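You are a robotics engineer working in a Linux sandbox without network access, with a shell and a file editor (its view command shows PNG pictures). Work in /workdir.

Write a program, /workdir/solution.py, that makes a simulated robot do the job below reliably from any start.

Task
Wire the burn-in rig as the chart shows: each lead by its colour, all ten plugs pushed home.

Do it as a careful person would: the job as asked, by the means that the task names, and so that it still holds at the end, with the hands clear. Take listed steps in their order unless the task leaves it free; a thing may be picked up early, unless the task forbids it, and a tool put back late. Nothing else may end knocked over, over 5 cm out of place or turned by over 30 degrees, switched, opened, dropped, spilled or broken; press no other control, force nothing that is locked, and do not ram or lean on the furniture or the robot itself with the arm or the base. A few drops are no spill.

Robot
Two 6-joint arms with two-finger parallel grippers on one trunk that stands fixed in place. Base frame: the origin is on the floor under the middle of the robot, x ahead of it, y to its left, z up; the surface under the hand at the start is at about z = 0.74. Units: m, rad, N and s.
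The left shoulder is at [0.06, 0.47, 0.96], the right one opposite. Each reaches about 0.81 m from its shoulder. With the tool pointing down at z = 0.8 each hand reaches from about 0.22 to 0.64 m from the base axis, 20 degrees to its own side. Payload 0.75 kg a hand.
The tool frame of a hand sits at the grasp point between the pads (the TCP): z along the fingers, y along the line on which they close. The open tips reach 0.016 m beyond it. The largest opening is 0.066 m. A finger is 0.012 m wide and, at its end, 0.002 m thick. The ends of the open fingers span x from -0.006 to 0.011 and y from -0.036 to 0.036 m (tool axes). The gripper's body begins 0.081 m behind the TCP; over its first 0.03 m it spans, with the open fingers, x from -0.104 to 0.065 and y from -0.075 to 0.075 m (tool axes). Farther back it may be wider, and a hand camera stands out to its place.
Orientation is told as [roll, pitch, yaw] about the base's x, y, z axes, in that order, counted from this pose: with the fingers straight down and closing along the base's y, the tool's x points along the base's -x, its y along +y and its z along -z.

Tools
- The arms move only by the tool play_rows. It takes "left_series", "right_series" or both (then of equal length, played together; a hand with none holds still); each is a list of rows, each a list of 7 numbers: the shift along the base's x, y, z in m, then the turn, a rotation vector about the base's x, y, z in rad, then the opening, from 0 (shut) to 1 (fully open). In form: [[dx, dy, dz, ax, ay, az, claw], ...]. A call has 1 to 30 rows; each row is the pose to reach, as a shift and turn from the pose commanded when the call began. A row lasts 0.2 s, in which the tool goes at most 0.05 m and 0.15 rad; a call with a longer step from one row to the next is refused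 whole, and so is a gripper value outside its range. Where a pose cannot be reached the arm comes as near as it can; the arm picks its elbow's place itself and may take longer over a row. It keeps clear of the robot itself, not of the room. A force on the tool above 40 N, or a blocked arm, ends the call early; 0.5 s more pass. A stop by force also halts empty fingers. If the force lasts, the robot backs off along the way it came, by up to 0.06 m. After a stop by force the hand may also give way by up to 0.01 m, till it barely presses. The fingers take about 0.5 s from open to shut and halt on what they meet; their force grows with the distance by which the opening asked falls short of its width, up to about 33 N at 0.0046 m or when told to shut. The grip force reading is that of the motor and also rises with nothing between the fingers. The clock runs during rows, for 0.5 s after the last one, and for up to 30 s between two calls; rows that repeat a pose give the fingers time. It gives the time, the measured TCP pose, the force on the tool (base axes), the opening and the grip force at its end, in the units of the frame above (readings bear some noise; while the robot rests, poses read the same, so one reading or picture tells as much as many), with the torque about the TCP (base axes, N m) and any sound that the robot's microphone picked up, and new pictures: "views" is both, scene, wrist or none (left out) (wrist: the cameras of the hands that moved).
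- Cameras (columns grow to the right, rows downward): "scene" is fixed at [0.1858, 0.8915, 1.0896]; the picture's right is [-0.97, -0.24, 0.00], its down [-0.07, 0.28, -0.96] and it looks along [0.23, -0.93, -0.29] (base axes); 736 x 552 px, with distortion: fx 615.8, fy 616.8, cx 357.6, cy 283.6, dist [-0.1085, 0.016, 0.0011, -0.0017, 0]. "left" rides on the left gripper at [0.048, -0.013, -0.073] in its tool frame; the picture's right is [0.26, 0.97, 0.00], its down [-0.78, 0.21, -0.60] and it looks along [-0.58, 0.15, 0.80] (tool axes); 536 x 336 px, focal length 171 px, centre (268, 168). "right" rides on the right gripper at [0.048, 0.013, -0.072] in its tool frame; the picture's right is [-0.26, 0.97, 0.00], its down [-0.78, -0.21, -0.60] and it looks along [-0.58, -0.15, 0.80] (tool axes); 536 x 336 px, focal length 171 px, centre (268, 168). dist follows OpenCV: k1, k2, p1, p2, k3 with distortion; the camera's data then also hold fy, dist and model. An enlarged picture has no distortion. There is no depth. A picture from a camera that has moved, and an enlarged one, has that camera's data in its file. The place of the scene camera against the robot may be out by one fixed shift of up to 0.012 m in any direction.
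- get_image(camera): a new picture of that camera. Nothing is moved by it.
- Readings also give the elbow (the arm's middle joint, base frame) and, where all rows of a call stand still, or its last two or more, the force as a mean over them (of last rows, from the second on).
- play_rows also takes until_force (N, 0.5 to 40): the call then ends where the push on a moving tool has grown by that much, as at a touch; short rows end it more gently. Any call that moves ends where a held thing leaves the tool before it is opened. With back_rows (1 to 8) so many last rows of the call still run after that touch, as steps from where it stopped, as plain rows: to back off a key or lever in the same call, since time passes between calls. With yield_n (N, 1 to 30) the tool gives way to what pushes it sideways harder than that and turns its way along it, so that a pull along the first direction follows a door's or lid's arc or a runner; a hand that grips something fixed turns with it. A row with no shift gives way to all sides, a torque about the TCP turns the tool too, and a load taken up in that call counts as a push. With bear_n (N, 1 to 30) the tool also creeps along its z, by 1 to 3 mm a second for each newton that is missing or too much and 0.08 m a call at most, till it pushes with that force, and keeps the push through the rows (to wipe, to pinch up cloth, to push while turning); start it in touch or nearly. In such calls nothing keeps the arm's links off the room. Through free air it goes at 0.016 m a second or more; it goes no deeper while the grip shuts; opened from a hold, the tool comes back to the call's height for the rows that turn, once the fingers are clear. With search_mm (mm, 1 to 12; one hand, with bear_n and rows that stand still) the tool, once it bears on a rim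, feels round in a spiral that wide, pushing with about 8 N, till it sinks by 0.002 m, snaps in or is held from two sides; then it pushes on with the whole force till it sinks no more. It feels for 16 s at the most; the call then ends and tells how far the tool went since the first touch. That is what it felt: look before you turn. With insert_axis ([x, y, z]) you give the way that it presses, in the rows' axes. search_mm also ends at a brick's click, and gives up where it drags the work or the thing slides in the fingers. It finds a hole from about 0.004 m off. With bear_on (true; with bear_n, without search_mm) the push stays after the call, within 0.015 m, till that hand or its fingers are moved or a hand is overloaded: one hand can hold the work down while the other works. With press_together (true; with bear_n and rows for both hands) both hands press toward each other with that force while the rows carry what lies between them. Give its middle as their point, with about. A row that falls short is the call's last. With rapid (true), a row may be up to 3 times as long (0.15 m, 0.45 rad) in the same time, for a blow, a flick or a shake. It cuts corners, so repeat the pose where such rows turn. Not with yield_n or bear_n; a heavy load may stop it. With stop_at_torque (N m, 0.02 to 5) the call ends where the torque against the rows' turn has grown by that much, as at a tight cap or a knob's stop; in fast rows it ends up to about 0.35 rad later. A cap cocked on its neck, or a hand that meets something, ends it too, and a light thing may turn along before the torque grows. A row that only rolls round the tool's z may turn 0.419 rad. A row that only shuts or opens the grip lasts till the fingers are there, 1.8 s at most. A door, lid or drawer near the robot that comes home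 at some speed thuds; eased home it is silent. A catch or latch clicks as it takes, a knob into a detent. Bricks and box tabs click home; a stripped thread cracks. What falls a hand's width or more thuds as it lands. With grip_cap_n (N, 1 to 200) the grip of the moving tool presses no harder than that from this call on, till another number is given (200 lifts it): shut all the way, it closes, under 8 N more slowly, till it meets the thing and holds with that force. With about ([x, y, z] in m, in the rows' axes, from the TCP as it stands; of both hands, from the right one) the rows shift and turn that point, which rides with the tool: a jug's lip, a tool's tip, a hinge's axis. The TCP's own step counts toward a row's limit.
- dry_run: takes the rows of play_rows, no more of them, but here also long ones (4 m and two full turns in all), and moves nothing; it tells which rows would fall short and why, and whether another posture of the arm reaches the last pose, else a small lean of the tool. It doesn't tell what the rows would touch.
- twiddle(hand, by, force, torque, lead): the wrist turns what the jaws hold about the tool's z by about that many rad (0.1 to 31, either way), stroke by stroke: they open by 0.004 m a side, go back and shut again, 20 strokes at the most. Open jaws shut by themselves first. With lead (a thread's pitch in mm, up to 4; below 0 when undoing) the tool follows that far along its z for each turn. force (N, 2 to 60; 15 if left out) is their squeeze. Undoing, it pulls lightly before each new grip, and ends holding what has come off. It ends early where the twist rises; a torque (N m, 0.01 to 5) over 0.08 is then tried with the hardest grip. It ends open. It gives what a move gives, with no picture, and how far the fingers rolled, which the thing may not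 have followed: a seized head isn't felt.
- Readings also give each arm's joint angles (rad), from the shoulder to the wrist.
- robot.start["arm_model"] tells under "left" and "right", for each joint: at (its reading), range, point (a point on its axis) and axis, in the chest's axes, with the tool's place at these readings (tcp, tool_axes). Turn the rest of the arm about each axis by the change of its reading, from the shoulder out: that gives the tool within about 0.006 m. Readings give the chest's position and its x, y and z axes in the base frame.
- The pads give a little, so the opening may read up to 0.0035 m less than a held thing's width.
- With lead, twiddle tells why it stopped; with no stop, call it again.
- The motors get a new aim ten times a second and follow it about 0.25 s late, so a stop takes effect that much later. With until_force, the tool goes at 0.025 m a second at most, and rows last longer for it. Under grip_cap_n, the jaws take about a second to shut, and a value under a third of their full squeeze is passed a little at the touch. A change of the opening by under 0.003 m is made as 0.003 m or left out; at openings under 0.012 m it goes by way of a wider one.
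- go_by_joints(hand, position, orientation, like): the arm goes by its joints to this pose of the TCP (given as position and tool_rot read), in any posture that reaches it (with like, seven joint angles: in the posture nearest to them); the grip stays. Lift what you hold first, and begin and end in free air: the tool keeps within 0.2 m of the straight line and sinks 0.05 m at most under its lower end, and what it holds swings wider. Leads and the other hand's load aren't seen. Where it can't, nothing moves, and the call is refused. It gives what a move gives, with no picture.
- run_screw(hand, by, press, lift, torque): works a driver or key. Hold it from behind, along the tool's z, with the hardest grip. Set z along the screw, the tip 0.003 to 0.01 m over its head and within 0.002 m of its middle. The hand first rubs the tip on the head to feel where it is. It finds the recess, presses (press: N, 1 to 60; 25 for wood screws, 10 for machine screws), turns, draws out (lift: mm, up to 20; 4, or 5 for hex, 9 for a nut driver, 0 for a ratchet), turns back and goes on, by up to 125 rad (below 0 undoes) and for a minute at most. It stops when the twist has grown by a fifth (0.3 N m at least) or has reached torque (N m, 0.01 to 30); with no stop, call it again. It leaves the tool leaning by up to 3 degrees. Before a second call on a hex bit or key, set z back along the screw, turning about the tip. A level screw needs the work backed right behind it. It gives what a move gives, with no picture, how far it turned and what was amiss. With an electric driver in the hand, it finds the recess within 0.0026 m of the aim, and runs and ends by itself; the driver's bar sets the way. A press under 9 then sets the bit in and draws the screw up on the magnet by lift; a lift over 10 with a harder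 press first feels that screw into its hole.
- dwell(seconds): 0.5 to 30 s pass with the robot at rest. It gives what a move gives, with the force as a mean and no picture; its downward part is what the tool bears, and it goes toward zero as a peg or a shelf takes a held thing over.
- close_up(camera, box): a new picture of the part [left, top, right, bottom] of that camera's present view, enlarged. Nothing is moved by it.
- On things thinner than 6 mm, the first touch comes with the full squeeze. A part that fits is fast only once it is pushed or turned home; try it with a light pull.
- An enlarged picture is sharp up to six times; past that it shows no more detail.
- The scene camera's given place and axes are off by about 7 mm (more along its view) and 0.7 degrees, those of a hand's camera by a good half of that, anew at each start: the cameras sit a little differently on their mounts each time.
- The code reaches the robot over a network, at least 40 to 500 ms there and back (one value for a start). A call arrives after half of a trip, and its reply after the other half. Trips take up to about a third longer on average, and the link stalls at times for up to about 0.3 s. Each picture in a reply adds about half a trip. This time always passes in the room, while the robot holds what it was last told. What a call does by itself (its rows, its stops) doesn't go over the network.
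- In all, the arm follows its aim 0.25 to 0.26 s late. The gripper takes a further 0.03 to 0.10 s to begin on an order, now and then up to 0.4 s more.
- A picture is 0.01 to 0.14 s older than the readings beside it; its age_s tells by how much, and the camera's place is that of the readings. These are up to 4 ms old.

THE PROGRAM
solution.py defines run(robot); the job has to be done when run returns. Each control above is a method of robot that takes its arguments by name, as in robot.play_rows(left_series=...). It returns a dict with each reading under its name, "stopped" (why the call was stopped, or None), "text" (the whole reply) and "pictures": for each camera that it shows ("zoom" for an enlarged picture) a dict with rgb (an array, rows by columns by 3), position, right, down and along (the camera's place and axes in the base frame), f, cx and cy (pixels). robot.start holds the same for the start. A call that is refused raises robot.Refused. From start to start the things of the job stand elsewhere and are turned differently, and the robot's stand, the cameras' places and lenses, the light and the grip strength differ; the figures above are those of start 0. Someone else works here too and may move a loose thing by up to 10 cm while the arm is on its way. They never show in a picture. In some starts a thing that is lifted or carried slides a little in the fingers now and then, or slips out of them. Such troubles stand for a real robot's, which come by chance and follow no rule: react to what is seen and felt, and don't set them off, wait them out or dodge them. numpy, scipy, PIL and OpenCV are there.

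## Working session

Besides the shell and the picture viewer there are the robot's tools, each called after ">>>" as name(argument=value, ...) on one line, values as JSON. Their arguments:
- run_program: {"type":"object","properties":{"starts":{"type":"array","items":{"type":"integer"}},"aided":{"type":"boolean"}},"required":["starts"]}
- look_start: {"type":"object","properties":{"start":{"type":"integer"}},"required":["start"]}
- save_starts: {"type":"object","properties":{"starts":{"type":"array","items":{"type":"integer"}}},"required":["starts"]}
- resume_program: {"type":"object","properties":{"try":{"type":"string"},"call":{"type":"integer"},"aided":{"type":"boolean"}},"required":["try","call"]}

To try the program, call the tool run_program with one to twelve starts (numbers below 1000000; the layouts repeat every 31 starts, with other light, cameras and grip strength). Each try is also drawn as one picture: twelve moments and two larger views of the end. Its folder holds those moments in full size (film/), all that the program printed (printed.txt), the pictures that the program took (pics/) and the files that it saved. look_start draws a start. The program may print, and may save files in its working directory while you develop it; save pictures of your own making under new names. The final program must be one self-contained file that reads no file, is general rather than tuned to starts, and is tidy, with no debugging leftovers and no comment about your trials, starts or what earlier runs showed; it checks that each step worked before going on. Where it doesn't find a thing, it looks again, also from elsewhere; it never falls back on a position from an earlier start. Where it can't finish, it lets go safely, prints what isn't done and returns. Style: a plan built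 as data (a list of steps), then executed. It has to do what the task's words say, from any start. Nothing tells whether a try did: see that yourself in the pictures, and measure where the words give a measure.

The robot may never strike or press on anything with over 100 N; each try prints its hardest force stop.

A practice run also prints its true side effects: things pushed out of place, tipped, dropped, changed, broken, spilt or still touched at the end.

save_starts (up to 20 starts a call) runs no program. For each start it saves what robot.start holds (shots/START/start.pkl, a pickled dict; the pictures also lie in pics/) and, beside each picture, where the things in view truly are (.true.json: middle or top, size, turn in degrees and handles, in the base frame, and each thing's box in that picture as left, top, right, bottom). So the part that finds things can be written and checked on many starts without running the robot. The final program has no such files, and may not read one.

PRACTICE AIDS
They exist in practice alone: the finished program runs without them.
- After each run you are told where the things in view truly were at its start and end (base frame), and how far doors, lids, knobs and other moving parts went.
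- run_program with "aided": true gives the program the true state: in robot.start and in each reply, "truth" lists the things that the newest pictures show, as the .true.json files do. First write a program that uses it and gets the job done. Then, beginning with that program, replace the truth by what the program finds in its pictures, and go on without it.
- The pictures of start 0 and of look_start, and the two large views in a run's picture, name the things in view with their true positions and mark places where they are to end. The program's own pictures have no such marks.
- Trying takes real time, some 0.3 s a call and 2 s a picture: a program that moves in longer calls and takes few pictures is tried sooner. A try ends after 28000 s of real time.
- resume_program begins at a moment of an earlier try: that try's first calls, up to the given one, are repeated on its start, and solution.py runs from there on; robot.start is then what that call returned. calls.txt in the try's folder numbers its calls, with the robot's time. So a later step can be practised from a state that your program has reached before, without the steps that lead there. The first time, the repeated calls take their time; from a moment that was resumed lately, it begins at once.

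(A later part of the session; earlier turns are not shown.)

>>> run_program(starts=[146,177,159,130,131,132,133,141,143,145,148,149])

```text
start 146: the program ran to its end; ended at 2942 s after 1465 calls; force stops 0; side effects: none; picture: runs/050_start146/film.png
truly, at the start (base frame, m): red lead middle [0.38, 0.044, 0.743]; red plug middle [0.421, 0.312, 0.746], turned -6.0 degrees; red plug middle [0.328, -0.223, 0.746], turned 166.0 degrees; yellow lead middle [0.478, 0.06, 0.743]; yellow plug middle [0.496, 0.29, 0.746], turned -4.0 degrees; yellow plug middle [0.465, -0.17, 0.746], turned 176.0 degrees; green lead middle [0.395, -0.039, 0.743]; green plug middle [0.467, 0.222, 0.746], turned -14.0 degrees; green plug middle [0.334, -0.302, 0.746], turned 163.0 degrees; blue lead middle [0.427, -0.183, 0.744]; blue plug middle [0.493, 0.076, 0.746], turned -15.0 degrees; blue plug middle [0.395, -0.449, 0.746], turned -177.0 degrees; white lead middle [0.414, 0.041, 0.743]; white plug middle [0.352, 0.392, 0.746], turned 10.0 degrees; white plug middle [0.468, -0.312, 0.746], turned -173.0 degrees
truly, at the end (base frame, m): red lead middle [0.391, 0.054, 0.757]; red plug middle [0.493, 0.235, 0.77], turned -89.0 degrees; red plug middle [0.493, -0.051, 0.77], turned -88.0 degrees; yellow lead middle [0.427, 0.071, 0.762]; yellow plug middle [0.493, 0.125, 0.77], turned -90.0 degrees; yellow plug middle [0.492, 0.033, 0.769], turned 95.0 degrees; green lead middle [0.443, -0.07, 0.758]; green plug middle [0.493, -0.091, 0.77], turned -94.0 degrees; green plug middle [0.493, -0.224, 0.77], turned -92.0 degrees; blue lead middle [0.402, -0.164, 0.758]; blue plug middle [0.492, -0.007, 0.769], turned -94.0 degrees; blue plug middle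 [0.493, -0.335, 0.77], turned -90.0 degrees; white lead middle [0.412, 0.03, 0.756]; white plug middle [0.492, 0.335, 0.77], turned -90.0 degrees; white plug middle [0.492, -0.134, 0.769], turned -91.0 degrees
10 of 10 plugs are home.

start 177: the program ran to its end; ended at 1356 s after 764 calls; force stops 0; side effects: none; picture: runs/050_start177/film.png
truly, at the start (base frame, m): red lead middle [0.38, 0.044, 0.743]; red plug middle [0.421, 0.312, 0.746], turned -6.0 degrees; red plug middle [0.328, -0.223, 0.746], turned 166.0 degrees; yellow lead middle [0.478, 0.06, 0.743]; yellow plug middle [0.496, 0.29, 0.746], turned -4.0 degrees; yellow plug middle [0.465, -0.17, 0.746], turned 176.0 degrees; green lead middle [0.395, -0.039, 0.743]; green plug middle [0.467, 0.222, 0.746], turned -14.0 degrees; green plug middle [0.334, -0.302, 0.746], turned 163.0 degrees; blue lead middle [0.427, -0.183, 0.744]; blue plug middle [0.493, 0.076, 0.746], turned -15.0 degrees; blue plug middle [0.395, -0.449, 0.746], turned -177.0 degrees; white lead middle [0.414, 0.041, 0.743]; white plug middle [0.352, 0.392, 0.746], turned 10.0 degrees; white plug middle [0.468, -0.312, 0.746], turned -173.0 degrees
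truly, at the end (base frame, m): red lead middle [0.368, 0.095, 0.754]; red plug middle [0.493, 0.235, 0.77], turned -90.0 degrees; red plug middle [0.493, -0.051, 0.77], turned -88.0 degrees; yellow lead middle [0.401, 0.049, 0.755]; yellow plug middle [0.493, 0.125, 0.77], turned -91.0 degrees; yellow plug middle [0.493, 0.034, 0.77], turned -89.0 degrees; green lead middle [0.378, -0.104, 0.752]; green plug middle [0.493, -0.092, 0.77], turned -91.0 degrees; green plug middle [0.493, -0.225, 0.77], turned -90.0 degrees; blue lead middle [0.415, -0.139, 0.759]; blue plug middle [0.492, -0.007, 0.769], turned -94.0 degrees; blue plug middle [0.493, -0.335, 0.77], turned -90.0 degrees; white lead middle [0.355, 0.086, 0.749]; white plug middle [0.494, 0.335, 0.77], turned -90.0 degrees; white plug middle [0.494, -0.134, 0.77], turned -90.0 degrees
10 of 10 plugs are home.

start 159: the program ran to its end; ended at 1063 s after 661 calls; force stops 0; side effects: none; picture: runs/050_start159/film.png
truly, at the start (base frame, m): red lead middle [0.382, 0.028, 0.743]; red plug middle [0.413, 0.298, 0.746], turned -7.0 degrees; red plug middle [0.351, -0.242, 0.746], turned 173.0 degrees; yellow lead middle [0.465, 0.103, 0.743]; yellow plug middle [0.488, 0.334, 0.746], turned -2.0 degrees; yellow plug middle [0.429, -0.125, 0.746], turned 171.0 degrees; green lead middle [0.291, 0.01, 0.743]; green plug middle [0.301, 0.281, 0.746], turned -2.0 degrees; green plug middle [0.281, -0.262, 0.746], turned 178.0 degrees; blue lead middle [0.42, -0.116, 0.743]; blue plug middle [0.413, 0.155, 0.746], turned 2.0 degrees; blue plug middle [0.428, -0.388, 0.746], turned -178.0 degrees; white lead middle [0.436, -0.158, 0.744]; white plug middle [0.256, 0.065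, 0.746], turned 84.0 degrees; white plug middle [0.452, -0.498, 0.746], turned 179.0 degrees
truly, at the end (base frame, m): red lead middle [0.377, 0.071, 0.752]; red plug middle [0.492, 0.235, 0.77], turned -90.0 degrees; red plug middle [0.493, -0.05, 0.77], turned -90.0 degrees; yellow lead middle [0.377, 0.066, 0.755]; yellow plug middle [0.493, 0.125, 0.77], turned -91.0 degrees; yellow plug middle [0.493, 0.033, 0.77], turned -88.0 degrees; green lead middle [0.354, -0.15, 0.753]; green plug middle [0.493, -0.092, 0.77], turned -91.0 degrees; green plug middle [0.493, -0.225, 0.77], turned -90.0 degrees; blue lead middle [0.378, -0.161, 0.751]; blue plug middle [0.493, -0.008, 0.77], turned -91.0 degrees; blue plug middle [0.493, -0.335, 0.77], turned -90.0 degrees; white lead middle [0.393, 0.091, 0.75]; white plug middle [0.494, 0.335, 0.77], turned -91.0 degrees; white plug middle [0.494, -0.134, 0.77], turned 90.0 degrees
10 of 10 plugs are home.

start 130: the program ran to its end; ended at 1080 s after 679 calls; force stops 0; side effects: none; picture: runs/050_start130/film.png
truly, at the start (base frame, m): red lead middle [0.367, 0.133, 0.743]; red plug middle [0.386, 0.404, 0.746], turned -4.0 degrees; red plug middle [0.347, -0.137, 0.746], turned 176.0 degrees; yellow lead middle [0.479, 0.007, 0.743]; yellow plug middle [0.48, 0.239, 0.746], turned 0.0 degrees; yellow plug middle [0.477, -0.224, 0.746], turned 180.0 degrees; green lead middle [0.3, -0.023, 0.743]; green plug middle [0.264, 0.246, 0.746], turned 8.0 degrees; green plug middle [0.337, -0.292, 0.746], turned -172.0 degrees; blue lead middle [0.432, -0.009, 0.743]; blue plug middle [0.443, 0.262, 0.746], turned -2.0 degrees; blue plug middle [0.42, -0.28, 0.746], turned 178.0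 degrees; white lead middle [0.401, -0.109, 0.742]; white plug middle [0.39, 0.248, 0.746], turned 2.0 degrees; white plug middle [0.413, -0.466, 0.746], turned -178.0 degrees
truly, at the end (base frame, m): red lead middle [0.368, 0.093, 0.753]; red plug middle [0.493, 0.235, 0.77], turned -90.0 degrees; red plug middle [0.493, -0.05, 0.77], turned -90.0 degrees; yellow lead middle [0.375, 0.07, 0.752]; yellow plug middle [0.493, 0.125, 0.77], turned -90.0 degrees; yellow plug middle [0.493, 0.033, 0.769], turned -88.0 degrees; green lead middle [0.354, -0.155, 0.752]; green plug middle [0.493, -0.092, 0.77], turned -89.0 degrees; green plug middle [0.493, -0.225, 0.77], turned -90.0 degrees; blue lead middle [0.39, -0.148, 0.751]; blue plug middle [0.493, -0.007, 0.77], turned -93.0 degrees; blue plug middle [0.493, -0.335, 0.77], turned -90.0 degrees; white lead middle [0.377, 0.064, 0.751]; white plug middle [0.492, 0.335, 0.77], turned -92.0 degrees; white plug middle [0.494, -0.134, 0.77], turned -90.0 degrees
10 of 10 plugs are home.

start 131: the program ran to its end; ended at 1055 s after 651 calls; force stops 0; side effects: none; picture: runs/050_start131/film.png
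truly, at the start (base frame, m): red lead middle [0.277, 0.046, 0.743]; red plug middle [0.261, 0.317, 0.746], turned 2.0 degrees; red plug middle [0.287, -0.224, 0.746], turned -177.0 degrees; yellow lead middle [0.403, 0.012, 0.744]; yellow plug middle [0.419, 0.242, 0.746], turned -4.0 degrees; yellow plug middle [0.384, -0.218, 0.746], turned -180.0 degrees; green lead middle [0.306, -0.181, 0.743]; green plug middle [0.253, 0.085, 0.746], turned 15.0 degrees; green plug middle [0.346, -0.45, 0.746], turned -172.0 degrees; blue lead middle [0.398, -0.104, 0.743]; blue plug middle [0.34, 0.158, 0.746], turned 20.0 degrees; blue plug middle [0.444, -0.371, 0.746], turned -168.0 degrees; white lead middle [0.398, 0.079, 0.754]; white plug middle [0.328, 0.421, 0.746], turned 17.0 degrees; white plug middle [0.51, -0.227, 0.805], turned -125.0 degrees
truly, at the end (base frame, m): red lead middle [0.335, 0.105, 0.753]; red plug middle [0.443, 0.285, 0.77], turned -89.0 degrees; red plug middle [0.443, -0.001, 0.77], turned -88.0 degrees; yellow lead middle [0.364, 0.071, 0.755]; yellow plug middle [0.443, 0.175, 0.769], turned -90.0 degrees; yellow plug middle [0.443, 0.083, 0.77], turned -86.0 degrees; green lead middle [0.326, -0.124, 0.753]; green plug middle [0.443, -0.042, 0.77], turned -90.0 degrees; green plug middle [0.443, -0.175, 0.77], turned -89.0 degrees; blue lead middle [0.338, -0.104, 0.751]; blue plug middle [0.443, 0.042, 0.77], turned -91.0 degrees; blue plug middle [0.443, -0.285, 0.77], turned -90.0 degrees; white lead middle [0.341, 0.152, 0.75]; white plug middle [0.444, 0.385, 0.77], turned -90.0 degrees; white plug middle [0.443, -0.084, 0.77], turned -90.0 degrees
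10 of 10 plugs are home.

start 132: the program ran to its end; ended at 1165 s after 716 calls; force stops 0; side effects: none; picture: runs/050_start132/film.png
truly, at the start (base frame, m): red lead middle [0.266, 0.032, 0.743]; red plug middle [0.285, 0.301, 0.746], turned -5.0 degrees; red plug middle [0.242, -0.238, 0.746], turned 175.0 degrees; yellow lead middle [0.434, 0.116, 0.743]; yellow plug middle [0.436, 0.348, 0.746], turned 0.0 degrees; yellow plug middle [0.445, -0.115, 0.746], turned -175.0 degrees; green lead middle [0.247, -0.051, 0.743]; green plug middle [0.264, 0.219, 0.748], turned 5.0 degrees; green plug middle [0.219, -0.321, 0.746], turned 175.0 degrees; blue lead middle [0.405, 0.053, 0.743]; blue plug middle [0.383, 0.323, 0.746], turned 2.0 degrees; blue plug middle [0.428, -0.217, 0.746], turned -176.0 degrees; white lead middle [0.403, 0.101, 0.744]; white plug middle [0.417, 0.454, 0.746], turned -3.0 degrees; white plug middle [0.377, -0.252, 0.746], turned 177.0 degrees; wiring chart middle [0.791, 0.089, 0.873], turned -102.0 degrees
truly, at the end (base frame, m): red lead middle [0.318, 0.137, 0.753]; red plug middle [0.443, 0.285, 0.77], turned -90.0 degrees; red plug middle [0.443, 0.0, 0.77], turned -88.0 degrees; yellow lead middle [0.345, 0.099, 0.755]; yellow plug middle [0.443, 0.174, 0.769], turned -85.0 degrees; yellow plug middle [0.443, 0.084, 0.769], turned -90.0 degrees; green lead middle [0.306, -0.088, 0.752]; green plug middle [0.443, -0.041, 0.77], turned -93.0 degrees; green plug middle [0.443, -0.175, 0.77], turned -90.0 degrees; blue lead middle [0.399, -0.061, 0.759]; blue plug middle [0.443, 0.043, 0.771], turned -92.0 degrees; blue plug middle [0.443, -0.285, 0.77], turned -91.0 degrees; white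 lead middle [0.316, 0.139, 0.748]; white plug middle [0.443, 0.385, 0.77], turned -90.0 degrees; white plug middle [0.444, -0.084, 0.77], turned -89.0 degrees
10 of 10 plugs are home.

start 133: the program ran to its end; ended at 1440 s after 788 calls; force stops 0; side effects: none; picture: runs/050_start133/film.png
truly, at the start (base frame, m): red lead middle [0.376, 0.158, 0.743]; red plug middle [0.341, 0.427, 0.746], turned 8.0 degrees; red plug middle [0.416, -0.11, 0.746], turned -175.0 degrees; yellow lead middle [0.437, -0.045, 0.743]; yellow plug middle [0.443, 0.186, 0.746], turned -1.0 degrees; yellow plug middle [0.431, -0.277, 0.746], turned 179.0 degrees; green lead middle [0.242, -0.002, 0.743]; green plug middle [0.242, 0.269, 0.746], turned 0.0 degrees; green plug middle [0.242, -0.274, 0.746], turned -180.0 degrees; blue lead middle [0.404, -0.021, 0.743]; blue plug middle [0.435, 0.248, 0.746], turned -8.0 degrees; blue plug middle [0.364, -0.289, 0.746], turned 175.0 degrees; white lead middle [0.377, -0.052, 0.742]; white plug middle [0.337, 0.301, 0.746], turned 7.0 degrees; white plug middle [0.421, -0.403, 0.746], turned -175.0 degrees
truly, at the end (base frame, m): red lead middle [0.374, 0.147, 0.752]; red plug middle [0.443, 0.285, 0.77], turned -91.0 degrees; red plug middle [0.443, 0.0, 0.77], turned -89.0 degrees; yellow lead middle [0.351, 0.08, 0.765]; yellow plug middle [0.443, 0.175, 0.77], turned -89.0 degrees; yellow plug middle [0.443, 0.084, 0.77], turned 91.0 degrees; green lead middle [0.304, -0.109, 0.752]; green plug middle [0.443, -0.042, 0.77], turned -90.0 degrees; green plug middle [0.443, -0.175, 0.77], turned -90.0 degrees; blue lead middle [0.38, -0.07, 0.757]; blue plug middle [0.443, 0.041, 0.771],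 turned -88.0 degrees; blue plug middle [0.443, -0.285, 0.77], turned -91.0 degrees; white lead middle [0.381, 0.102, 0.749]; white plug middle [0.444, 0.385, 0.77], turned 90.0 degrees; white plug middle [0.444, -0.084, 0.77], turned -90.0 degrees
10 of 10 plugs are home.

start 141: the program ran to its end; ended at 1051 s after 629 calls; force stops 0; side effects: none; picture: runs/050_start141/film.png
truly, at the start (base frame, m): red lead middle [0.321, -0.071, 0.743]; red plug middle [0.347, 0.199, 0.746], turned -6.0 degrees; red plug middle [0.294, -0.342, 0.746], turned 174.0 degrees; yellow lead middle [0.396, 0.01, 0.743]; yellow plug middle [0.386, 0.242, 0.746], turned 3.0 degrees; yellow plug middle [0.419, -0.22, 0.748], turned -170.0 degrees; green lead middle [0.216, -0.079, 0.743]; green plug middle [0.216, 0.193, 0.746], turned 0.0 degrees; green plug middle [0.215, -0.35, 0.746], turned 180.0 degrees; blue lead middle [0.412, -0.186, 0.743]; blue plug middle [0.419, 0.085, 0.746], turned -2.0 degrees; blue plug middle [0.404, -0.458, 0.746], turned 178.0 degrees; white lead middle [0.439, -0.169, 0.742]; white plug middle [0.44, 0.188, 0.746], turned 0.0 degrees; white plug middle [0.437, -0.526, 0.746], turned 180.0 degrees
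truly, at the end (base frame, m): red lead middle [0.317, 0.034, 0.751]; red plug middle [0.443, 0.185, 0.77], turned -90.0 degrees; red plug middle [0.443, -0.1, 0.77], turned -91.0 degrees; yellow lead middle [0.327, 0.015, 0.753]; yellow plug middle [0.443, 0.075, 0.77], turned -91.0 degrees; yellow plug middle [0.443, -0.016, 0.77], turned -89.0 degrees; green lead middle [0.304, -0.208, 0.752]; green plug middle [0.443, -0.142, 0.77], turned -89.0 degrees; green plug middle [0.443, -0.275, 0.77], turned -90.0 degrees; blue lead middle [0.338, -0.195, 0.75]; blue plug middle [0.443, -0.057, 0.77], turned -92.0 degrees; blue plug middle [0.443, -0.384, 0.77], turned -91.0 degrees; white lead middle [0.399, 0.017, 0.764]; white plug middle [0.443, 0.284, 0.77], turned 92.0 degrees; white plug middle [0.444, -0.184, 0.77], turned -90.0 degrees
10 of 10 plugs are home.

start 143: the program ran to its end; ended at 1300 s after 757 calls; force stops 0; side effects: none; picture: runs/050_start143/film.png
truly, at the start (base frame, m): red lead middle [0.276, 0.073, 0.743]; red plug middle [0.262, 0.344, 0.746], turned 3.0 degrees; red plug middle [0.29, -0.199, 0.746], turned -177.0 degrees; yellow lead middle [0.419, 0.037, 0.744]; yellow plug middle [0.425, 0.264, 0.746], turned -5.0 degrees; yellow plug middle [0.371, -0.183, 0.746], turned 166.0 degrees; green lead middle [0.217, 0.076, 0.743]; green plug middle [0.214, -0.196, 0.746], turned 179.0 degrees; blue lead middle [0.352, -0.095, 0.744]; blue plug middle [0.432, 0.159, 0.748], turned -29.0 degrees; blue plug middle [0.314, -0.361, 0.746], turned 168.0 degrees; white lead middle [0.384, 0.032, 0.742]; white plug middle [0.347, 0.385, 0.746], turned 7.0 degrees; white plug middle [0.429, -0.32, 0.746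], turned -176.0 degrees
truly, at the end (base frame, m): red lead middle [0.32, 0.182, 0.752]; red plug middle [0.443, 0.335, 0.77], turned -90.0 degrees; red plug middle [0.443, 0.05, 0.77], turned -89.0 degrees; yellow lead middle [0.337, 0.145, 0.754]; yellow plug middle [0.443, 0.225, 0.77], turned -91.0 degrees; yellow plug middle [0.443, 0.134, 0.77], turned -89.0 degrees; green lead middle [0.306, -0.042, 0.753]; green plug middle [0.443, 0.009, 0.77], turned -91.0 degrees; green plug middle [0.443, -0.125, 0.77], turned -90.0 degrees; blue lead middle [0.326, -0.065, 0.752]; blue plug middle [0.443, 0.092, 0.769], turned -90.0 degrees; blue plug middle [0.444, -0.235, 0.77], turned -90.0 degrees; white lead middle [0.332, 0.161, 0.754]; white plug middle [0.443, -0.034, 0.77], turned -89.0 degrees
10 of 10 plugs are home.

start 145: the program ran to its end; ended at 1122 s after 650 calls; force stops 0; side effects: none; picture: runs/050_start145/film.png
truly, at the start (base frame, m): red lead middle [0.269, 0.068, 0.743]; red plug middle [0.322, 0.334, 0.746], turned -12.0 degrees; red plug middle [0.215, -0.198, 0.746], turned 169.0 degrees; yellow lead middle [0.414, 0.029, 0.743]; yellow plug middle [0.419, 0.26, 0.746], turned -1.0 degrees; yellow plug middle [0.409, -0.203, 0.746], turned 179.0 degrees; green lead middle [0.252, -0.032, 0.743]; green plug middle [0.266, 0.202, 0.746], turned -42.0 degrees; green plug middle [0.231, -0.267, 0.746], turned 141.0 degrees; blue lead middle [0.386, -0.195, 0.743]; blue plug middle [0.348, 0.074, 0.748], turned 6.0 degrees; blue plug middle [0.42, -0.465, 0.746], turned -174.0 degrees; white lead middle [0.343, -0.049, 0.742]; white plug middle [0.375, 0.306, 0.746], turned -5.0 degrees; white plug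 middle [0.311, -0.404, 0.746], turned 175.0 degrees
truly, at the end (base frame, m): red lead middle [0.316, 0.097, 0.752]; red plug middle [0.442, 0.234, 0.769], turned -86.0 degrees; red plug middle [0.443, -0.05, 0.77], turned -89.0 degrees; yellow lead middle [0.333, 0.048, 0.753]; yellow plug middle [0.443, 0.125, 0.769], turned -90.0 degrees; yellow plug middle [0.443, 0.034, 0.77], turned -89.0 degrees; green lead middle [0.306, -0.144, 0.753]; green plug middle [0.443, -0.092, 0.77], turned -90.0 degrees; green plug middle [0.443, -0.225, 0.77], turned -90.0 degrees; blue lead middle [0.33, -0.157, 0.751]; blue plug middle [0.443, -0.007, 0.77], turned -91.0 degrees; blue plug middle [0.443, -0.335, 0.77], turned -91.0 degrees; white lead middle [0.323, 0.064, 0.75]; white plug middle [0.443, 0.335, 0.77], turned -89.0 degrees; white plug middle [0.443, -0.134, 0.77], turned -90.0 degrees
10 of 10 plugs are home.

start 148: the program ran to its end; ended at 1107 s after 670 calls; force stops 0; side effects: none; picture: runs/050_start148/film.png
truly, at the start (base frame, m): red lead middle [0.282, 0.09, 0.743]; red plug middle [0.317, 0.359, 0.746], turned -7.0 degrees; red plug middle [0.268, -0.179, 0.746], turned -175.0 degrees; yellow lead middle [0.428, 0.049, 0.743]; yellow plug middle [0.434, 0.28, 0.746], turned -1.0 degrees; yellow plug middle [0.426, -0.183, 0.748], turned -180.0 degrees; green lead middle [0.222, 0.012, 0.743]; green plug middle [0.204, 0.283, 0.746], turned 4.0 degrees; green plug middle [0.244, -0.259, 0.746], turned -172.0 degrees; blue lead middle [0.391, -0.176, 0.743]; blue plug middle [0.358, 0.093, 0.746], turned 8.0 degrees; blue plug middle [0.43, -0.445, 0.746], turned -168.0 degrees; white lead middle [0.401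, -0.076, 0.743]; white plug middle [0.348, 0.276, 0.746], turned 10.0 degrees; white plug middle [0.443, -0.43, 0.746], turned -164.0 degrees
truly, at the end (base frame, m): red lead middle [0.317, 0.093, 0.752]; red plug middle [0.442, 0.235, 0.77], turned -89.0 degrees; red plug middle [0.443, -0.05, 0.77], turned -89.0 degrees; yellow lead middle [0.328, 0.068, 0.753]; yellow plug middle [0.443, 0.126, 0.77], turned -92.0 degrees; yellow plug middle [0.443, 0.033, 0.77], turned -88.0 degrees; green lead middle [0.304, -0.152, 0.753]; green plug middle [0.443, -0.092, 0.77], turned -90.0 degrees; green plug middle [0.443, -0.225, 0.771], turned -90.0 degrees; blue lead middle [0.342, -0.142, 0.753]; blue plug middle [0.443, -0.007, 0.77], turned -92.0 degrees; blue plug middle [0.443, -0.335, 0.77], turned -91.0 degrees; white lead middle [0.367, 0.04, 0.75]; white plug middle [0.444, 0.335, 0.77], turned 92.0 degrees; white plug middle [0.443, -0.134, 0.77], turned -90.0 degrees
10 of 10 plugs are home.

start 149: the program ran to its end; ended at 1141 s after 728 calls; force stops 0; side effects: none; picture: runs/050_start149/film.png
truly, at the start (base frame, m): red lead middle [0.277, 0.011, 0.743]; red plug middle [0.242, 0.279, 0.746], turned 9.0 degrees; red plug middle [0.273, -0.259, 0.746], turned 172.0 degrees; yellow lead middle [0.434, 0.156, 0.743]; yellow plug middle [0.433, 0.387, 0.746], turned 0.0 degrees; yellow plug middle [0.434, -0.076, 0.746], turned -180.0 degrees; green lead middle [0.279, -0.108, 0.743]; green plug middle [0.236, 0.159, 0.746], turned 10.0 degrees; green plug middle [0.308, -0.378, 0.749], turned -177.0 degrees; blue lead middle [0.367, -0.082, 0.743]; blue plug middle [0.355, 0.186, 0.746], turned 0.0 degrees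; blue plug middle [0.386, -0.35, 0.746], turned -179.0 degrees; white lead middle [0.367, -0.099, 0.743]; white plug middle [0.444, 0.249, 0.746], turned -10.0 degrees; white plug middle [0.304, -0.448, 0.746], turned 168.0 degrees
truly, at the end (base frame, m): red lead middle [0.318, 0.138, 0.752]; red plug middle [0.443, 0.285, 0.77], turned -90.0 degrees; red plug middle [0.442, 0.0, 0.769], turned -90.0 degrees; yellow lead middle [0.402, 0.149, 0.754]; yellow plug middle [0.443, 0.175, 0.77], turned -89.0 degrees; yellow plug middle [0.443, 0.083, 0.77], turned -87.0 degrees; green lead middle [0.349, -0.052, 0.752]; green plug middle [0.443, -0.043, 0.77], turned -88.0 degrees; green plug middle [0.443, -0.175, 0.77], turned -92.0 degrees; blue lead middle [0.326, -0.118, 0.75]; blue plug middle [0.443, 0.042, 0.769], turned -89.0 degrees; blue plug middle [0.443, -0.285, 0.77], turned -91.0 degrees; white lead middle [0.371, 0.164, 0.752]; white plug middle [0.443, 0.385, 0.77], turned -89.0 degrees; white plug middle [0.444, -0.084, 0.77], turned -91.0 degrees
10 of 10 plugs are home.
```

```bash
cd /workdir && python tools/stat.py 050 2>&1 | tail -30; grep -E " (TRY|GRIP|place|laid|NO GRIP|TUG|NOT PICKED|INSERT FAILED|SEATED|FAILED|STOP|HEARD|cannot|no snap) " runs/050_start146/trace.txt | cut -c1-170 | grep -v " TRY " | head -150
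```

```text
130 1076s  y>DB:r(5.1)d+ y>S1:r(5.9)d+ b>S2:rd+ b>DD:d+ w>SDC:d+ w>PDC:r(5.7)d+ r>DA:d+ r>S3:r(5.7)d+ g>DC:d+ g>S4:rd+
131 1051s  w>SDC:d+ b>DD:d+ y>DB:r(19.4)d+ y>S1:rrrd+ g>DC:d+ b>S2:d+ w>PDC:d+ r>S3:d+ r>DA:d+ g>S4:rd+
132 1161s  y>S1:r(5.5)d+ y>DB:r(2.3)r(6.1)d+ w>PDC:d+ b>S2:d+ w>SDC:d+ b>DD:r(6.2)d+ g>S4:r(19.9)d+ r>S3:r(20.2)d+ r>DA:rd+ g>DC:r(20.2)d+
133 1435s  y>DB:r(6.0)d+ b>S2:r(6.0)d+ y>S1:r^xr^xr^xGT(2.0)d+ r>S3:rd+ w>SDC:d+ b>DD:d+ r>DA:d+ w>PDC:rd+ g>DC:r(19.4)d+ g>S4:r(19.7)Sr(20.1)d+
141 1047s  y>S1:r(5.3)d+ w>SDC:d+ b>S2:r(5.6)d+ b>DD:rd+ y>DB:d+ w>PDC:d+ r>DA:d+ r>S3:d+ g>DC:r(5.0)d+ g>S4:r(19.8)d+
143 1295s  b>S2:r(2.1)d+ w>SDC:rd+ y>DB:r(19.9)d+ y>S1:rdS!d+ w>PDC:d+ b>DD:d+ r>S3:rrrd+ r>DA:rd+ g>S4:r(19.9)d+ g>DC:rd+
145 1118s  b>DD:d+ y>DB:r(20.0)d+ y>S1:d+ b>S2:d+ r>DA:d+ w>SDC:d+ w>PDC:d+ g>S4:rd+ g>DC:r(19.5)d+ r>S3:r(0.0)xrxr(5.0)d+
146 2937s  b>S2:r(2.9)d+ y>DB:r^xr^xr^xGT(0.0)r^xr^xr^xGT(2.2)Sr^xr^xr^xGT(2.2)[F] g>S4:rr(5.8)Sr(5.8)r(0.0)xrrd+ y>S1:r(19.4)r(6.7)r(6.2)r(6.2)<thud>rd+ w>SDC:d+ r>DA:d+ b>DD:d(19.7)c!d+ w>PDC:r(8.9)Sr(0.0)xd+ g>DC:dBBnBBBnBBn!d+ r>S3:r(5.5)d+[F] y>DB:rr(6.0)rrd+
148 1103s  b>DD:r(30.4)xr(5.6)d+ y>S1:r(4.9)d+ w>SDC:rd+ b>S2:d+ y>DB:d+ w>PDC:d+ r>DA:d+ r>S3:d+ g>S4:r(5.9)rd+ g>DC:rd+
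149 1137s  y>S1:r(5.8)d+ b>DD:d+ b>S2:d+ y>DB:r(5.4)d+ g>DC:r(6.1)d+ w>SDC:d+ w>PDC:r(2.2)d+ r>S3:rd+ r>DA:rd+ g>S4:r(19.8)d(19.5)c!d+
159 1059s  w>PDC:rd+ y>S1:r(5.9)d+ w>SDC:d+ b>DD:d+ b>S2:d+ y>DB:r(2.7)d+ r>DA:d+ r>S3:d+ g>S4:rd+ g>DC:rd+
177 1351s  b>S2:r(0.0)xr(0.0)xr(0.0)xGT(0.0)r(2.3)d+ y>DB:r^xr^xr^xGT(2.6)d+ g>S4:d+ y>S1:rd+ w>SDC:d+ r>DA:d+ b>DD:d+ w>PDC:d+ g>DC:d+ r>S3:d+
 106 #56 place 4.04 ([-150. 150. 6.] 45.00)
 111 #58 GRIP [-15.5 125.9 6. ] 74.40 0.00 0.00 (left relay 50.00 0.20 0 -0.32 12.00 8.50)
 111 #58 place 3.84 ([-180. 75. 6.] 90.00)
 152 #58 laid 2.90 [-2.3 1.3 -1.3 7.5 5.7 -3.3]
 169 #84 GRIP [-186.3 84.1 6.1] 104.20 0.00 0.00 (right direct 14.00 0.45 0.00 0.00 12.00 8.50)
 241 #105 HEARD snap
 247 #105 SEATED SOURCE 2
 256 #134 place 6.62 ([-75. 210. 6.] 90.00)
 260 #136 place 7.74 ([-60. 315. 6.] 90.00)
 265 #138 GRIP [-18.6 305.2 5.4] 75.22 0.00 0.00 (left relay 39.00 0.20 0 -0.32 12.00 8.50)
 265 #138 place 7.79 ([-60. 315. 6.] 90.00)
 285 #138 NOT PICKED True
 288 #152 place 3.46 ([-180. 300. 6.] 90.00)
 298 #155 GRIP [-18.6 307.1 6.3] 76.11 0.00 0.00 (left relay 50.00 0.00 3.14 -0.32 12.00 8.50)
 298 #155 place 3.47 ([-180. 300. 6.] 90.00)
 318 #155 NOT PICKED True
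 327 #170 place 6.73 ([-60. 315. 6.] 90.00)
 332 #172 GRIP [-16.1 304.1 6.3] 79.12 0.00 0.00 (left relay 50.00 0.40 0 -0.32 12.00 8.50)
 332 #172 place 6.76 ([-60. 315. 6.] 45.00)
 352 #172 NOT PICKED True
 356 #186 NO GRIP ([-12.5 304.5 5.7] 81.00 0.00 0.00)
 365 #192 TUG 15 [-0. 0.3 0. ] ([-34. 230. 18.1] (left relay 14.00 0.35 0 -0.20 13.00 8.50)) [-129.3 183.6 2. ] [-0.1 0.2 0. ]
 403 #192 laid 0.00 [-0.2 -1.2 1. -0.8 -4.7 -6.6]
 410 #215 place 6.67 ([-75. 210. 6.] 45.00)
 415 #217 GRIP [-11.9 302.3 6.5] 83.16 0.00 0.00 (left relay 50.00 0.40 0 -0.43 12.00 8.50)
 415 #217 place 6.82 ([-60. 300. 6.] 45.00)
 439 #217 NOT PICKED True
 442 #233 place 7.96 ([-75. 240. 6.] 45.00)
 447 #235 place 7.93 ([-75. 240. 6.] 45.00)
 452 #237 GRIP [-10.4 303. 4.6] 87.13 0.00 0.00 (left relay 39.00 0.20 0 -0.43 7.00 8.50)
 452 #237 place 7.92 ([-75. 240. 6.] 45.00)
 470 #237 NOT PICKED True
 474 #249 place 5.02 ([-180. 330. 6.] 90.00)
 484 #252 GRIP [-11. 304.1 6.2] 87.68 0.00 0.00 (left relay 39.00 0.00 3.14 -0.43 7.00 8.50)
 484 #252 place 4.91 ([-180. 330. 6.] 90.00)
 505 #252 NOT PICKED True
 513 #267 NO GRIP ([-11.5 303.4 5.9] 88.39 0.00 0.00)
 523 #273 TUG 15 [-0. 0.3 0. ] ([-47.1 158.2 14.4] (left relay 14.00 0 0 0 13.00 8.50)) [-149.6 61.2 2. ] [-0.1 0.2 0. ]
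 548 #273 STOP stopped in row 3 (left hand): the held thing left the tool; the commanded pose is now the measured one
 555 #273 laid 0.00 [ 0.1 -0.2 1.1 0.2 1.6 -0.6]
 562 #295 place 6.59 ([-60. 315. 6.] 90.00)
 567 #297 place 6.69 ([-60. 315. 6.] 90.00)
 572 #299 GRIP [-12.6 304.7 6. ] 78.08 0.00 0.00 (left relay 39.00 0.20 0 -0.43 12.00 8.50)
 572 #299 place 8.96 ([-75. 210. 6.] 45.00)
 590 #299 NOT PICKED True
 593 #311 place 8.66 ([-75. 210. 6.] 45.00)
 598 #313 place 8.31 ([-75. 210. 6.] 45.00)
 603 #315 GRIP [-11.4 304.1 6.3] 84.68 0.00 0.00 (left relay 50.00 0.20 0 -0.43 7.00 8.50)
 603 #315 place 8.17 ([-75. 210. 6.] 45.00)
 618 #315 NOT PICKED True
 622 #325 place 4.76 ([-180. 330. 6.] 90.00)
 632 #328 GRIP [-11.4 306.6 6.3] 86.08 0.00 0.00 (left relay 50.00 0.00 3.14 -0.55 7.00 8.50)
 632 #328 place 4.69 ([-180. 330. 6.] 90.00)
 649 #328 NOT PICKED True
 657 #340 NO GRIP ([-11.4 305.4 5.5] 87.83 0.00 0.00)
 667 #346 TUG 14 [-0. 0.3 0. ] ([-44.5 171.2 16.5] (left relay 14.00 0.35 0 0 13.00 8.50)) [-169.2 111. 2. ] [-0.1 0.2 0. ]
 713 #346 laid 2.20 [ 1.5 -1. 0.5 -8.1 -7.2 1.9]
 717 #346 FAILED plug the yellow lead into DOCK B
 720 #374 place 9.56 ([-210. 75. 6.] 90.00)
 728 #376 place 9.56 ([-210. 75. 6.] 90.00)
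 735 #378 GRIP [-69.4 241.1 4.3] 65.96 0.00 0.00 (left relay 14.00 0.00 0 0 12.00 8.50)
 735 #378 place 6.60 ([-60. 135. 6.] 45.00)
 781 #378 laid 18.70 [-0.3 -2.1 0.2 -8.4 -3. -0.5]
 788 #407 place 3.59 ([-105. -45. 6.] 0.00)
 800 #410 place 4.69 ([-120. -105. 6.] 0.00)
 811 #413 GRIP [-46.1 145. 10.9] 54.93 0.11 0.58 (left relay 39.00 0.06 0 -0.58 12.00 8.50)
 811 #413 place 4.69 ([-120. -105. 6.] 0.00)
 837 #413 STOP stopped in row 5 (left hand): the held thing left the tool; the commanded pose is now the measured one
 837 #413 laid 0.00 [ -4. -2.5 48. 1.4 12.8 -26.6]
 843 #430 place 3.72 ([-195. -15. 6.] -90.00)
 854 #433 place 3.72 ([-195. -15. 6.] -90.00)
 864 #436 GRIP [-46.4 159. 10. ] 73.93 0.00 0.71 (left relay 39.00 0.00 0 -0.71 12.00 8.50)
 864 #436 place 15.15 ([-180. 15. 6.] 0.00)
 904 #436 laid 5.80 [-0.9 1.5 -1.4 5.8 8.1 1.3]
 915 #455 place 25.07 ([-165. 150. 6.] 150.00)
 920 #457 place 26.12 ([-165. 150. 6.] 150.00)
 930 #460 GRIP [-198.2 9.8 13.4] -51.57 0.76 -1.32 (left relay 39.00 0.58 0 0.89 12.00 8.50)
 930 #460 place 6.61 ([-120. -105. 6.] -120.00)
 955 #460 NOT PICKED True
 962 #477 place 5.44 ([-210. -285. 6.] 180.00)
 973 #480 place 5.49 ([-165. -285. 6.] 180.00)
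 979 #482 GRIP [-200.4 10.3 11.1] -66.97 -0.24 1.56 (right relay 14.00 -0.12 0 -1.57 12.00 8.50)
 979 #482 place 4.58 ([-135. -150. 6.] -150.00)
1017 #482 laid 10.80 [ 1.1 -0.1 0.7 -1.2 2.4 -9.2]
1025 #503 place 2.84 ([-120. -225. 6.] -90.00)
1033 #506 GRIP [-132.7 -155.3 6. ] -139.71 0.12 0.00 (right relay 14.00 -0.06 3.14 0 12.00 8.50)
1033 #506 place 2.84 ([-105. -225. 6.] -90.00)
1075 #506 laid 19.00 [-0.3 0.2 0.4 -2.4 1.3 1.7]
1091 #536 GRIP [-109.3 -219.2 5.9] -97.75 0.11 0.00 (right direct 14.00 0.45 0.00 0.00 12.00 8.50)
1148 #552 HEARD snap
1154 #552 SEATED SOURCE 4
1158 #574 place 10.89 ([-75. 90. 6.] 0.00)
1164 #576 place 10.89 ([-75. 90. 6.] 0.00)
1171 #578 GRIP [ -33.9 -174.3 5.3] -51.71 0.00 0.00 (right relay 14.00 0.40 0 0.11 12.00 8.50)
1171 #578 place 10.97 ([-75. 90. 6.] 0.00)
1224 #578 laid 19.20 [-0.4 -0.4 -1. -2.8 -3.1 -1.7]
1232 #607 place 3.10 ([-180. 210. 6.] 150.00)
1244 #610 place 3.10 ([-180. 210. 6.] 150.00)
1249 #612 GRIP [-88.4 88.1 10.4] 17.78 0.00 -1.19 (left relay 39.00 0.00 0 0.76 12.00 8.50)
1249 #612 place 3.08 ([-180. 210. 6.] 150.00)
1291 #612 laid 6.70 [ 1.3 3.1 2.7 -3. 2.6 13.4]
1299 #636 place 12.12 ([-135. 540. 6.] -120.00)
1310 #638 place 12.12 ([-135. 540. 6.] -120.00)
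1321 #640 GRIP [-146.4 171.5 11.9] 82.19 0.21 1.54 (left relay 39.00 0.11 0 -1.11 12.00 8.50)
1321 #640 place 11.96 ([-120. 540. 6.] -120.00)
1381 #640 laid 6.20 [-0.6 -0.9 0.2 0.1 -5. -5.7]
1394 #668 place 4.86 ([-180. 525. 6.] 60.00)
1404 #671 GRIP [-114.1 539.9 9. ] -113.93 0.00 -1.55 (left relay 39.00 0.00 0 1.12 12.00 8.50)
1404 #671 place 4.78 ([-180. 525. 6.] 60.00)
1442 #671 laid 6.20 [ -0.5 0.5 3.1 -4. -11. -1.1]
1450 #671 HEARD thud
1454 #696 GRIP [-240.6 521.2 4.8] 26.64 0.00 0.00 (left relay 14.00 0.00 0 0.11 12.00 8.50)
1454 #696 place 3.31 ([-75. 420. 6.] 0.00)
1488 #696 laid 19.00 [-1. -1.9 -0. 1.6 3.8 -5. ]
1501 #714 GRIP [-107.1 423.2 5.4] 82.83 0.00 0.00 (left direct 14.00 0.45 0.00 0.00 12.00 8.50)
1566 #734 HEARD snap
1577 #734 SEATED SOURCE 1
1591 #757 GRIP [ -42.8 -257.3 8. ] -76.77 0.00 0.00 (right direct 14.00 0.35 0.00 0.00 12.00 8.50)
1652 #776 HEARD snap
1657 #776 SEATED SOURCE DC
1670 #801 GRIP [-88.2 359.9 5.1] 74.96 0.00 0.00 (left direct 14.00 0.45 0.00 0.00 12.00 8.50)
1728 #820 HEARD snap
1733 #820 SEATED DOCK A
1768 #859 GRIP [-136. -73.2 6.2] -67.32 0.00 0.00 (right direct 14.00 0.45 0.00 0.00 12.00 8.50)
1800 #873 cannot 20.96 [ 0.5 0.4 2.2 -1.9 0.3 2.1]
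1800 #873 INSERT FAILED 18.70
1800 #873 place 4.49 ([ -90. -120. 6.] -45.00)
1820 #873 laid 18.70 [-0.6 -0.7 0.9 -4.4 -1.7 -6.2]
1834 #885 GRIP [ -89.9 -122.8 6.3] -37.06 0.00 0.00 (right direct 14.00 0.45 0.00 0.00 12.00 8.50)
1893 #901 HEARD snap
1898 #901 SEATED DOCK D
1927 #937 place 2.66 ([-105. 150. 6.] 90.00)
1934 #939 GRIP [-144.2 126.7 9.5] 75.08 0.00 0.00 (left relay 7.00 0.00 0 0 7.00 1.50)
1934 #939 place 2.63 ([-105. 150. 6.] 90.00)
1949 #939 STOP stopped in row 2 (left hand): the held thing left the tool; the commanded pose is now the measured one
1949 #939 laid 0.00 [-1.5 2.5 2.4 6.3 14.3 2.4]
1956 #951 place 2.31 ([-90. 150. 6.] 45.00)
1962 #953 GRIP [-144.4 127.2 9.1] 75.62 0.00 0.00 (left relay 7.00 0.00 0 0 7.00 1.50)
1962 #953 place 2.30 ([-90. 150. 6.] 45.00)
1984 #953 NOT PICKED True
1993 #970 GRIP [-142.3 126.3 7.3] 75.19 0.00 0.00 (left direct 11.00 0.45 0.00 0.00 7.00 8.50)
2058 #989 HEARD snap
2064 #989 SEATED POWER DC
2085 #1018 GRIP [-134.7 -100.6 5.7] -79.24 0.00 0.00 (right direct 14.00 0.45 0.00 0.00 12.00 8.50)
2120 #1032 STOP stopped in row 2 (right hand): the arm was blocked; the commanded pose is now the measured one
2128 #1038 STOP stopped in row 2 (right hand): the arm was blocked; the commanded pose is now the measured one
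2144 #1038 no snap [-13.3 16.1 -0.6 12.5 -1.3 28.6]
2151 #1058 STOP stopped in row 2 (right hand): the arm was blocked; the commanded pose is now the measured one
2159 #1061 STOP stopped in row 2 (right hand): the arm was blocked; the commanded pose is now the measured one
2166 #1061 STOP stopped in row 2 (right hand): the arm was blocked; the commanded pose is now the measured one
```

```bash
cd /workdir && awk '$1>=2085 && $1<=2330' runs/050_start146/trace.txt | grep -vE " (spot|sight|grip) " | cut -c1-200 | head -90
```

```text
2085 #1018 close 1.00 [ 0.4 0.5 -0.4] 5.74 -0.02 0.00 0.00
2085 #1018 GRIP [-134.7 -100.6 5.7] -79.24 0.00 0.00 (right direct 14.00 0.45 0.00 0.00 12.00 8.50)
2101 #1018 lowered [ 1.7 -1.2 1.4 -1.2 1.9 -6.3]
2104 #1018 gripped 19.00 0.00 [ 1.6 -1.1 1.4 0.8 2.3 -6.4]
2113 #1032 held 0.98 [ 0.4 0.5 -0.6 2.3 2.1 22.1]
2120 #1032 STOP stopped in row 2 (right hand): the arm was blocked; the commanded pose is now the measured one
2120 #1038 held 0.99 [-0.2 0.1 0.1 -2.7 0.2 -1.3]
2128 #1038 STOP stopped in row 2 (right hand): the arm was blocked; the commanded pose is now the measured one
2128 #1038 near 14.50 [-24.8 23. 0.2 13.7 -3.9 48.8] [ 0.3 3.2 -1.2]
2129 #1038 near 12.50 [-22.3 19.9 0.6 14.6 -5.8 38.1] [-1.9 8.9 -1.4]
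2130 #1038 near 11.00 [-18.1 17.8 3.1 15.1 -8.6 31.6] [-3.9 12. -1.3]
2132 #1038 near 10.00 [-14.5 17.2 4.9 15.6 -10.8 29.8] [-7.1 13.9 0.1]
2133 #1038 near 9.00 [-12.9 16. 1.3 12.6 -1.2 26.9] [-7.1 18.5 0.2]
2135 #1038 near 8.00 [-15.3 21.9 1.7 15.5 -5.8 37. ] [ 2. 7.8 -1.1]
2136 #1038 near 7.00 [-14.8 19.1 0.8 12.7 -6.4 39.4] [ 0.3 13.3 -2.8]
2138 #1038 near 6.00 [-14.4 17.1 0.6 12.4 -4.2 30.4] [-4.1 15.6 -2.2]
2139 #1038 near 5.00 [-10.8 16.8 2.7 15.8 -2.4 32.4] [-6.6 18.2 -1.7]
2142 #1038 push 4 29.50 [ -5.8 5.9 -11.9 16.6 37. -17.8] [-3.7 -0.2 1.6] [0. 0. 0. 0. 0. 0.] 18.70 None 
2144 #1038 no snap [-13.3 16.1 -0.6 12.5 -1.3 28.6]
2144 #1055 held 0.96 [-0.2 -0. 0.1 9.1 -4.3 -5.3]
2144 #1055 PROBE out 0.52 flex [ 0.3 -0.2 -0.1 1.2 2.4 2.6] plug [-13.2 15.9 -0.6 22.9 -3.1 25.8]
2147 #1058 held 0.66 [ 0. 0.8 2.1 -24.1 -94.1 29.9]
2151 #1058 STOP stopped in row 2 (right hand): the arm was blocked; the commanded pose is now the measured one
2151 #1061 held 0.86 [ -0.3 -0.9 -2.3 24.3 99.5 -39. ]
2159 #1061 STOP stopped in row 2 (right hand): the arm was blocked; the commanded pose is now the measured one
2159 #1061 near 14.50 [-23.6 21.1 0.5 10. -2.3 45.2] [ 0.3 3.5 -1.2]
2160 #1061 near 12.50 [-21.2 18.9 0.9 11.9 -6.9 35.9] [-0.4 8.5 -0.6]
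2162 #1061 near 11.00 [-18.1 17.2 2. 19.1 -0.9 29. ] [-4.5 10.2 -0.6]
2163 #1061 near 10.00 [-16.2 16.1 3.1 13.4 -6.3 32.9] [-5.5 13.8 -1.2]
2164 #1061 near 9.00 [-13.4 15.5 1.9 10. -6.5 29.2] [-7.6 17.9 -0.9]
2166 #1061 STOP stopped in row 2 (right hand): the arm was blocked; the commanded pose is now the measured one
2166 #1061 near 8.00 [-15.6 21.6 1.4 15.4 -6.1 39. ] [-0.4 2.7 -0.2]
2167 #1061 near 7.00 [-15. 20. 1.2 10.1 -4.5 40.4] [-0.8 8.7 -1.3]
2168 #1061 near 6.00 [-13.9 17.7 1.1 10. -3.4 33.5] [-4.3 10.2 -1.3]
2170 #1061 near 5.00 [-11.7 17.2 2.3 12. -2.5 31.6] [-7.2 13.9 -0.9]
2171 #1061 push 4 0.00 [ 3. 1.2 2.2 2.8 -7.7 1.9] [-7.2 13.4 -0.8] [0. 0. 0. 0. 0. 0.] 18.70 None 
2173 #1061 push 8 0.00 [ 3.3 2.5 1.7 11.3 -4.5 3.6] [-18.4 4.7 2.4] [-1. 4.6 -0.3 -0. 0. -0. ] 18.70 None 
2175 #1061 push 12 0.00 [ 3.4 2.9 1.4 12.8 -2.3 2.5] [-21.4 1.5 2.4] [-4.1 6.6 0.5 -0.1 0. -0. ] 18.70 None 
2176 #1061 push 15 0.00 [ 3.3 3.3 1.3 14.3 -0.1 5.4] [-20.4 1.3 1.6] [-6.9 7.7 1.2 -0.1 0.1 -0. ] 18.70 None 
2178 #1061 push 16.00 0.00 [ 3.8 3.5 1.9 14.7 45.3 6.2] [-21.1 -1.5 1.2] [-8.5 8.7 1.7 -0.2 0.1 -0.1] 18.70 None 
2180 #1061 no snap [-8.2 17.4 1.6 15.5 0.6 25.8]
2180 #1082 held 0.88 [ -1.1 -0.2 -0.8 -23.3 76.6 -28.6]
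2180 #1082 PROBE out 0.50 flex [ 0.2 -0.1 -0.3 1.3 -3.7 2.8] plug [-9.1 17.1 0.4 -7.6 73.4 0.6]
2183 #1085 held 0.70 [ 0.1 -1.2 -2.2 0.9 75.9 -43.8]
2186 #1088 held 0.69 [ 0. 0. 0.1 0.3 0.6 -2.9]
2191 #1088 STOP stopped in row 2 (right hand): the arm was blocked; the commanded pose is now the measured one
2191 #1088 near 14.50 [-26.5 20.8 -0.1 15. 0.8 40.9] [ 3.7 6.8 -2.9]
2192 #1088 near 12.50 [-25.2 17.7 -0.4 16.5 2.6 37.8] [-0.5 9.3 -3.4]
2193 #1088 near 11.00 [-16.3 16.4 5.4 11.2 -9.9 33.8] [-5.2 9.4 -1.5]
2195 #1088 near 10.00 [-14.6 15.1 4.5 10.1 -5.4 33.6] [-6. 12. -0.1]
2196 #1088 near 9.00 [-13.6 14.2 2.1 9. -4.6 30.9] [-7.8 17.3 0.2]
2197 #1088 STOP stopped in row 2 (right hand): the arm was blocked; the commanded pose is now the measured one
2197 #1088 near 8.00 [-14.8 20.3 0.7 12.5 -4.1 38.1] [ 0. 1.5 -0.5]
2199 #1088 near 7.00 [-13.4 19. 1.1 12.9 -9. 37.8] [ 0.9 8.8 -1. ]
2200 #1088 near 6.00 [-13.9 16.4 -0.1 14.3 1.8 31.6] [-0.3 12.5 -1.8]
2201 #1088 near 5.00 [-12.1 15.3 1.1 12.1 1.4 32.3] [-5.4 14. -2.4]
2203 #1088 push 4 0.00 [ 2.4 1.3 1.7 -0.7 -5.2 1.9] [-7. 14.3 -1.6] [0. 0. 0. 0. 0. 0.] 18.70 None 
2205 #1088 push 8 0.00 [ 2.3 2.6 1.6 8.3 -2.5 3.8] [-15.6 5. -0. ] [-0.9 4.9 -0.5 0. 0. -0. ] 18.70 None 
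2206 #1088 push 12 0.00 [ 2.5 3.4 1.5 10.8 -2. 5.3] [-19.5 3.4 1.4] [-3.2 7. -0.5 -0. 0. -0. ] 18.70 None 
2208 #1088 push 15 0.00 [ 2.2 4.3 1.3 13.9 -0.4 9.5] [-20.9 0.7 1.4] [-5.4 8.6 -0.1 -0.1 0. -0. ] 18.70 None 
2210 #1088 no snap [-9.6 16.9 2.5 12.8 -0.8 37.7]
2210 #1105 held 0.69 [ 1.2 -0.2 -0.1 -4.7 -55.7 -11.3]
2210 #1105 PROBE out 0.61 flex [ 0. -0.2 0. -0.2 4.1 -0.2] plug [ -8.4 16.6 2.4 9.1 -52.3 25.8]
2213 #1105 INSERT FAILED 18.70
2213 #1105 bend 0.10
2213 #1105 place 4.11 ([ -75. -150. 6.] -45.00)
2233 #1105 laid 18.70 [ 0.1 1.2 1.1 5.2 -4.2 -0.8]
2236 #1105 TRY green DOCK C
2245 #1121 close 1.00 [ 0.1 -0. -0.3] 4.67 -0.01 0.00 0.00
2245 #1121 GRIP [ -73.6 -150.8 4.7] -38.93 0.00 0.00 (right direct 11.00 0.45 0.00 0.00 12.00 8.50)
2267 #1121 lowered [ 0. 0.3 1.3 -5.7 -4.1 -2.4]
2269 #1121 gripped 19.00 0.00 [ 0. 0.5 1.4 -3.8 -2.9 -2.8]
2275 #1139 held 0.98 [ 0.3 0.1 0.3 0.5 2.2 -17.4]
2279 #1143 held 1.00 [-0.1 0. 0.1 2.7 -3. 1.4]
2284 #1143 near 14.50 [-14.8 0.2 -0.3 -6.2 -1.4 -1. ] [-4.6 -2.6 0.6]
2285 #1143 near 12.50 [-13.1 -0. -0.5 3.5 2.8 -0.9] [-3.6 -1.9 1.6]
2286 #1143 near 11.00 [-11. -0.2 0.1 -3.9 -0.7 2.3] [-3.8 -3. 1.5]
2288 #1143 near 10.00 [-10.1 0.1 -0.1 -4.1 -0.7 0.2] [-3.7 -2.7 1.6]
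2289 #1143 near 9.00 [-9.8 1. -0.2 1.5 -0.3 2.1] [-3.2 -1.2 1.6]
2290 #1143 near 8.00 [-8.1 0.3 0. 1.5 -0.7 3. ] [-5.3 -2.3 2.4]
2292 #1143 near 7.00 [-7.7 0.5 0.1 0.6 2.7 -3.9] [-6.3 -2.7 1.5]
2293 #1143 near 6.00 [-7.2 0.6 -0.1 0.6 2.5 -2. ] [-7.9 -4.5 3.5]
2294 #1143 near 5.00 [-5.9 0.5 -0.2 -3.6 0.1 0.7] [-8.3 -2.6 6.6]
2296 #1143 push 4 0.00 [ 0.2 -0.1 -0.2 -0.3 2. 7. ] [-13.9 -5.6 6.7] [0. 0. 0. 0. 0. 0.] 18.70 None 
2298 #1143 push 8 0.00 [ 0.4 -0.2 -0.2 -2.1 1.7 10.1] [-16.7 -5.3 5.5] [-3. -1.1 2. 0. -0. -0. ] 18.70 None 
2299 #1143 push 12 0.00 [ 0.7 -0.2 -0.2 -0. 0. 6. ] [-17.4 -3.4 2.2] [-5.6 -2.1 3.7 0. -0. -0.1] 18.70 None 
2301 #1143 push 15 0.00 [ 1.8 -0.2 -0.1 -1. -5.2 6.1] [-16.5 -1.8 -1.1] [-7.2 -2.5 4.3 0. -0. -0.1] 18.70 None 
2303 #1143 push 16.00 0.00 [ 2.3 -1.5 0.6 5.9 47.3 10.1] [-19.3 -5.2 -0.7] [-7.6 -2.4 4. 0. 0. -0.1] 18.70 None 
2304 #1143 HEARD snap
2304 #1143 push 17.00 0.00 [ 5.9 0.6 -0.6 4.9 -51.8 7.6] [-13.8 1.1 -2. ] [-8.6 -3.4 3.8 -0. 0. -0.2] 18.70 snap 
```

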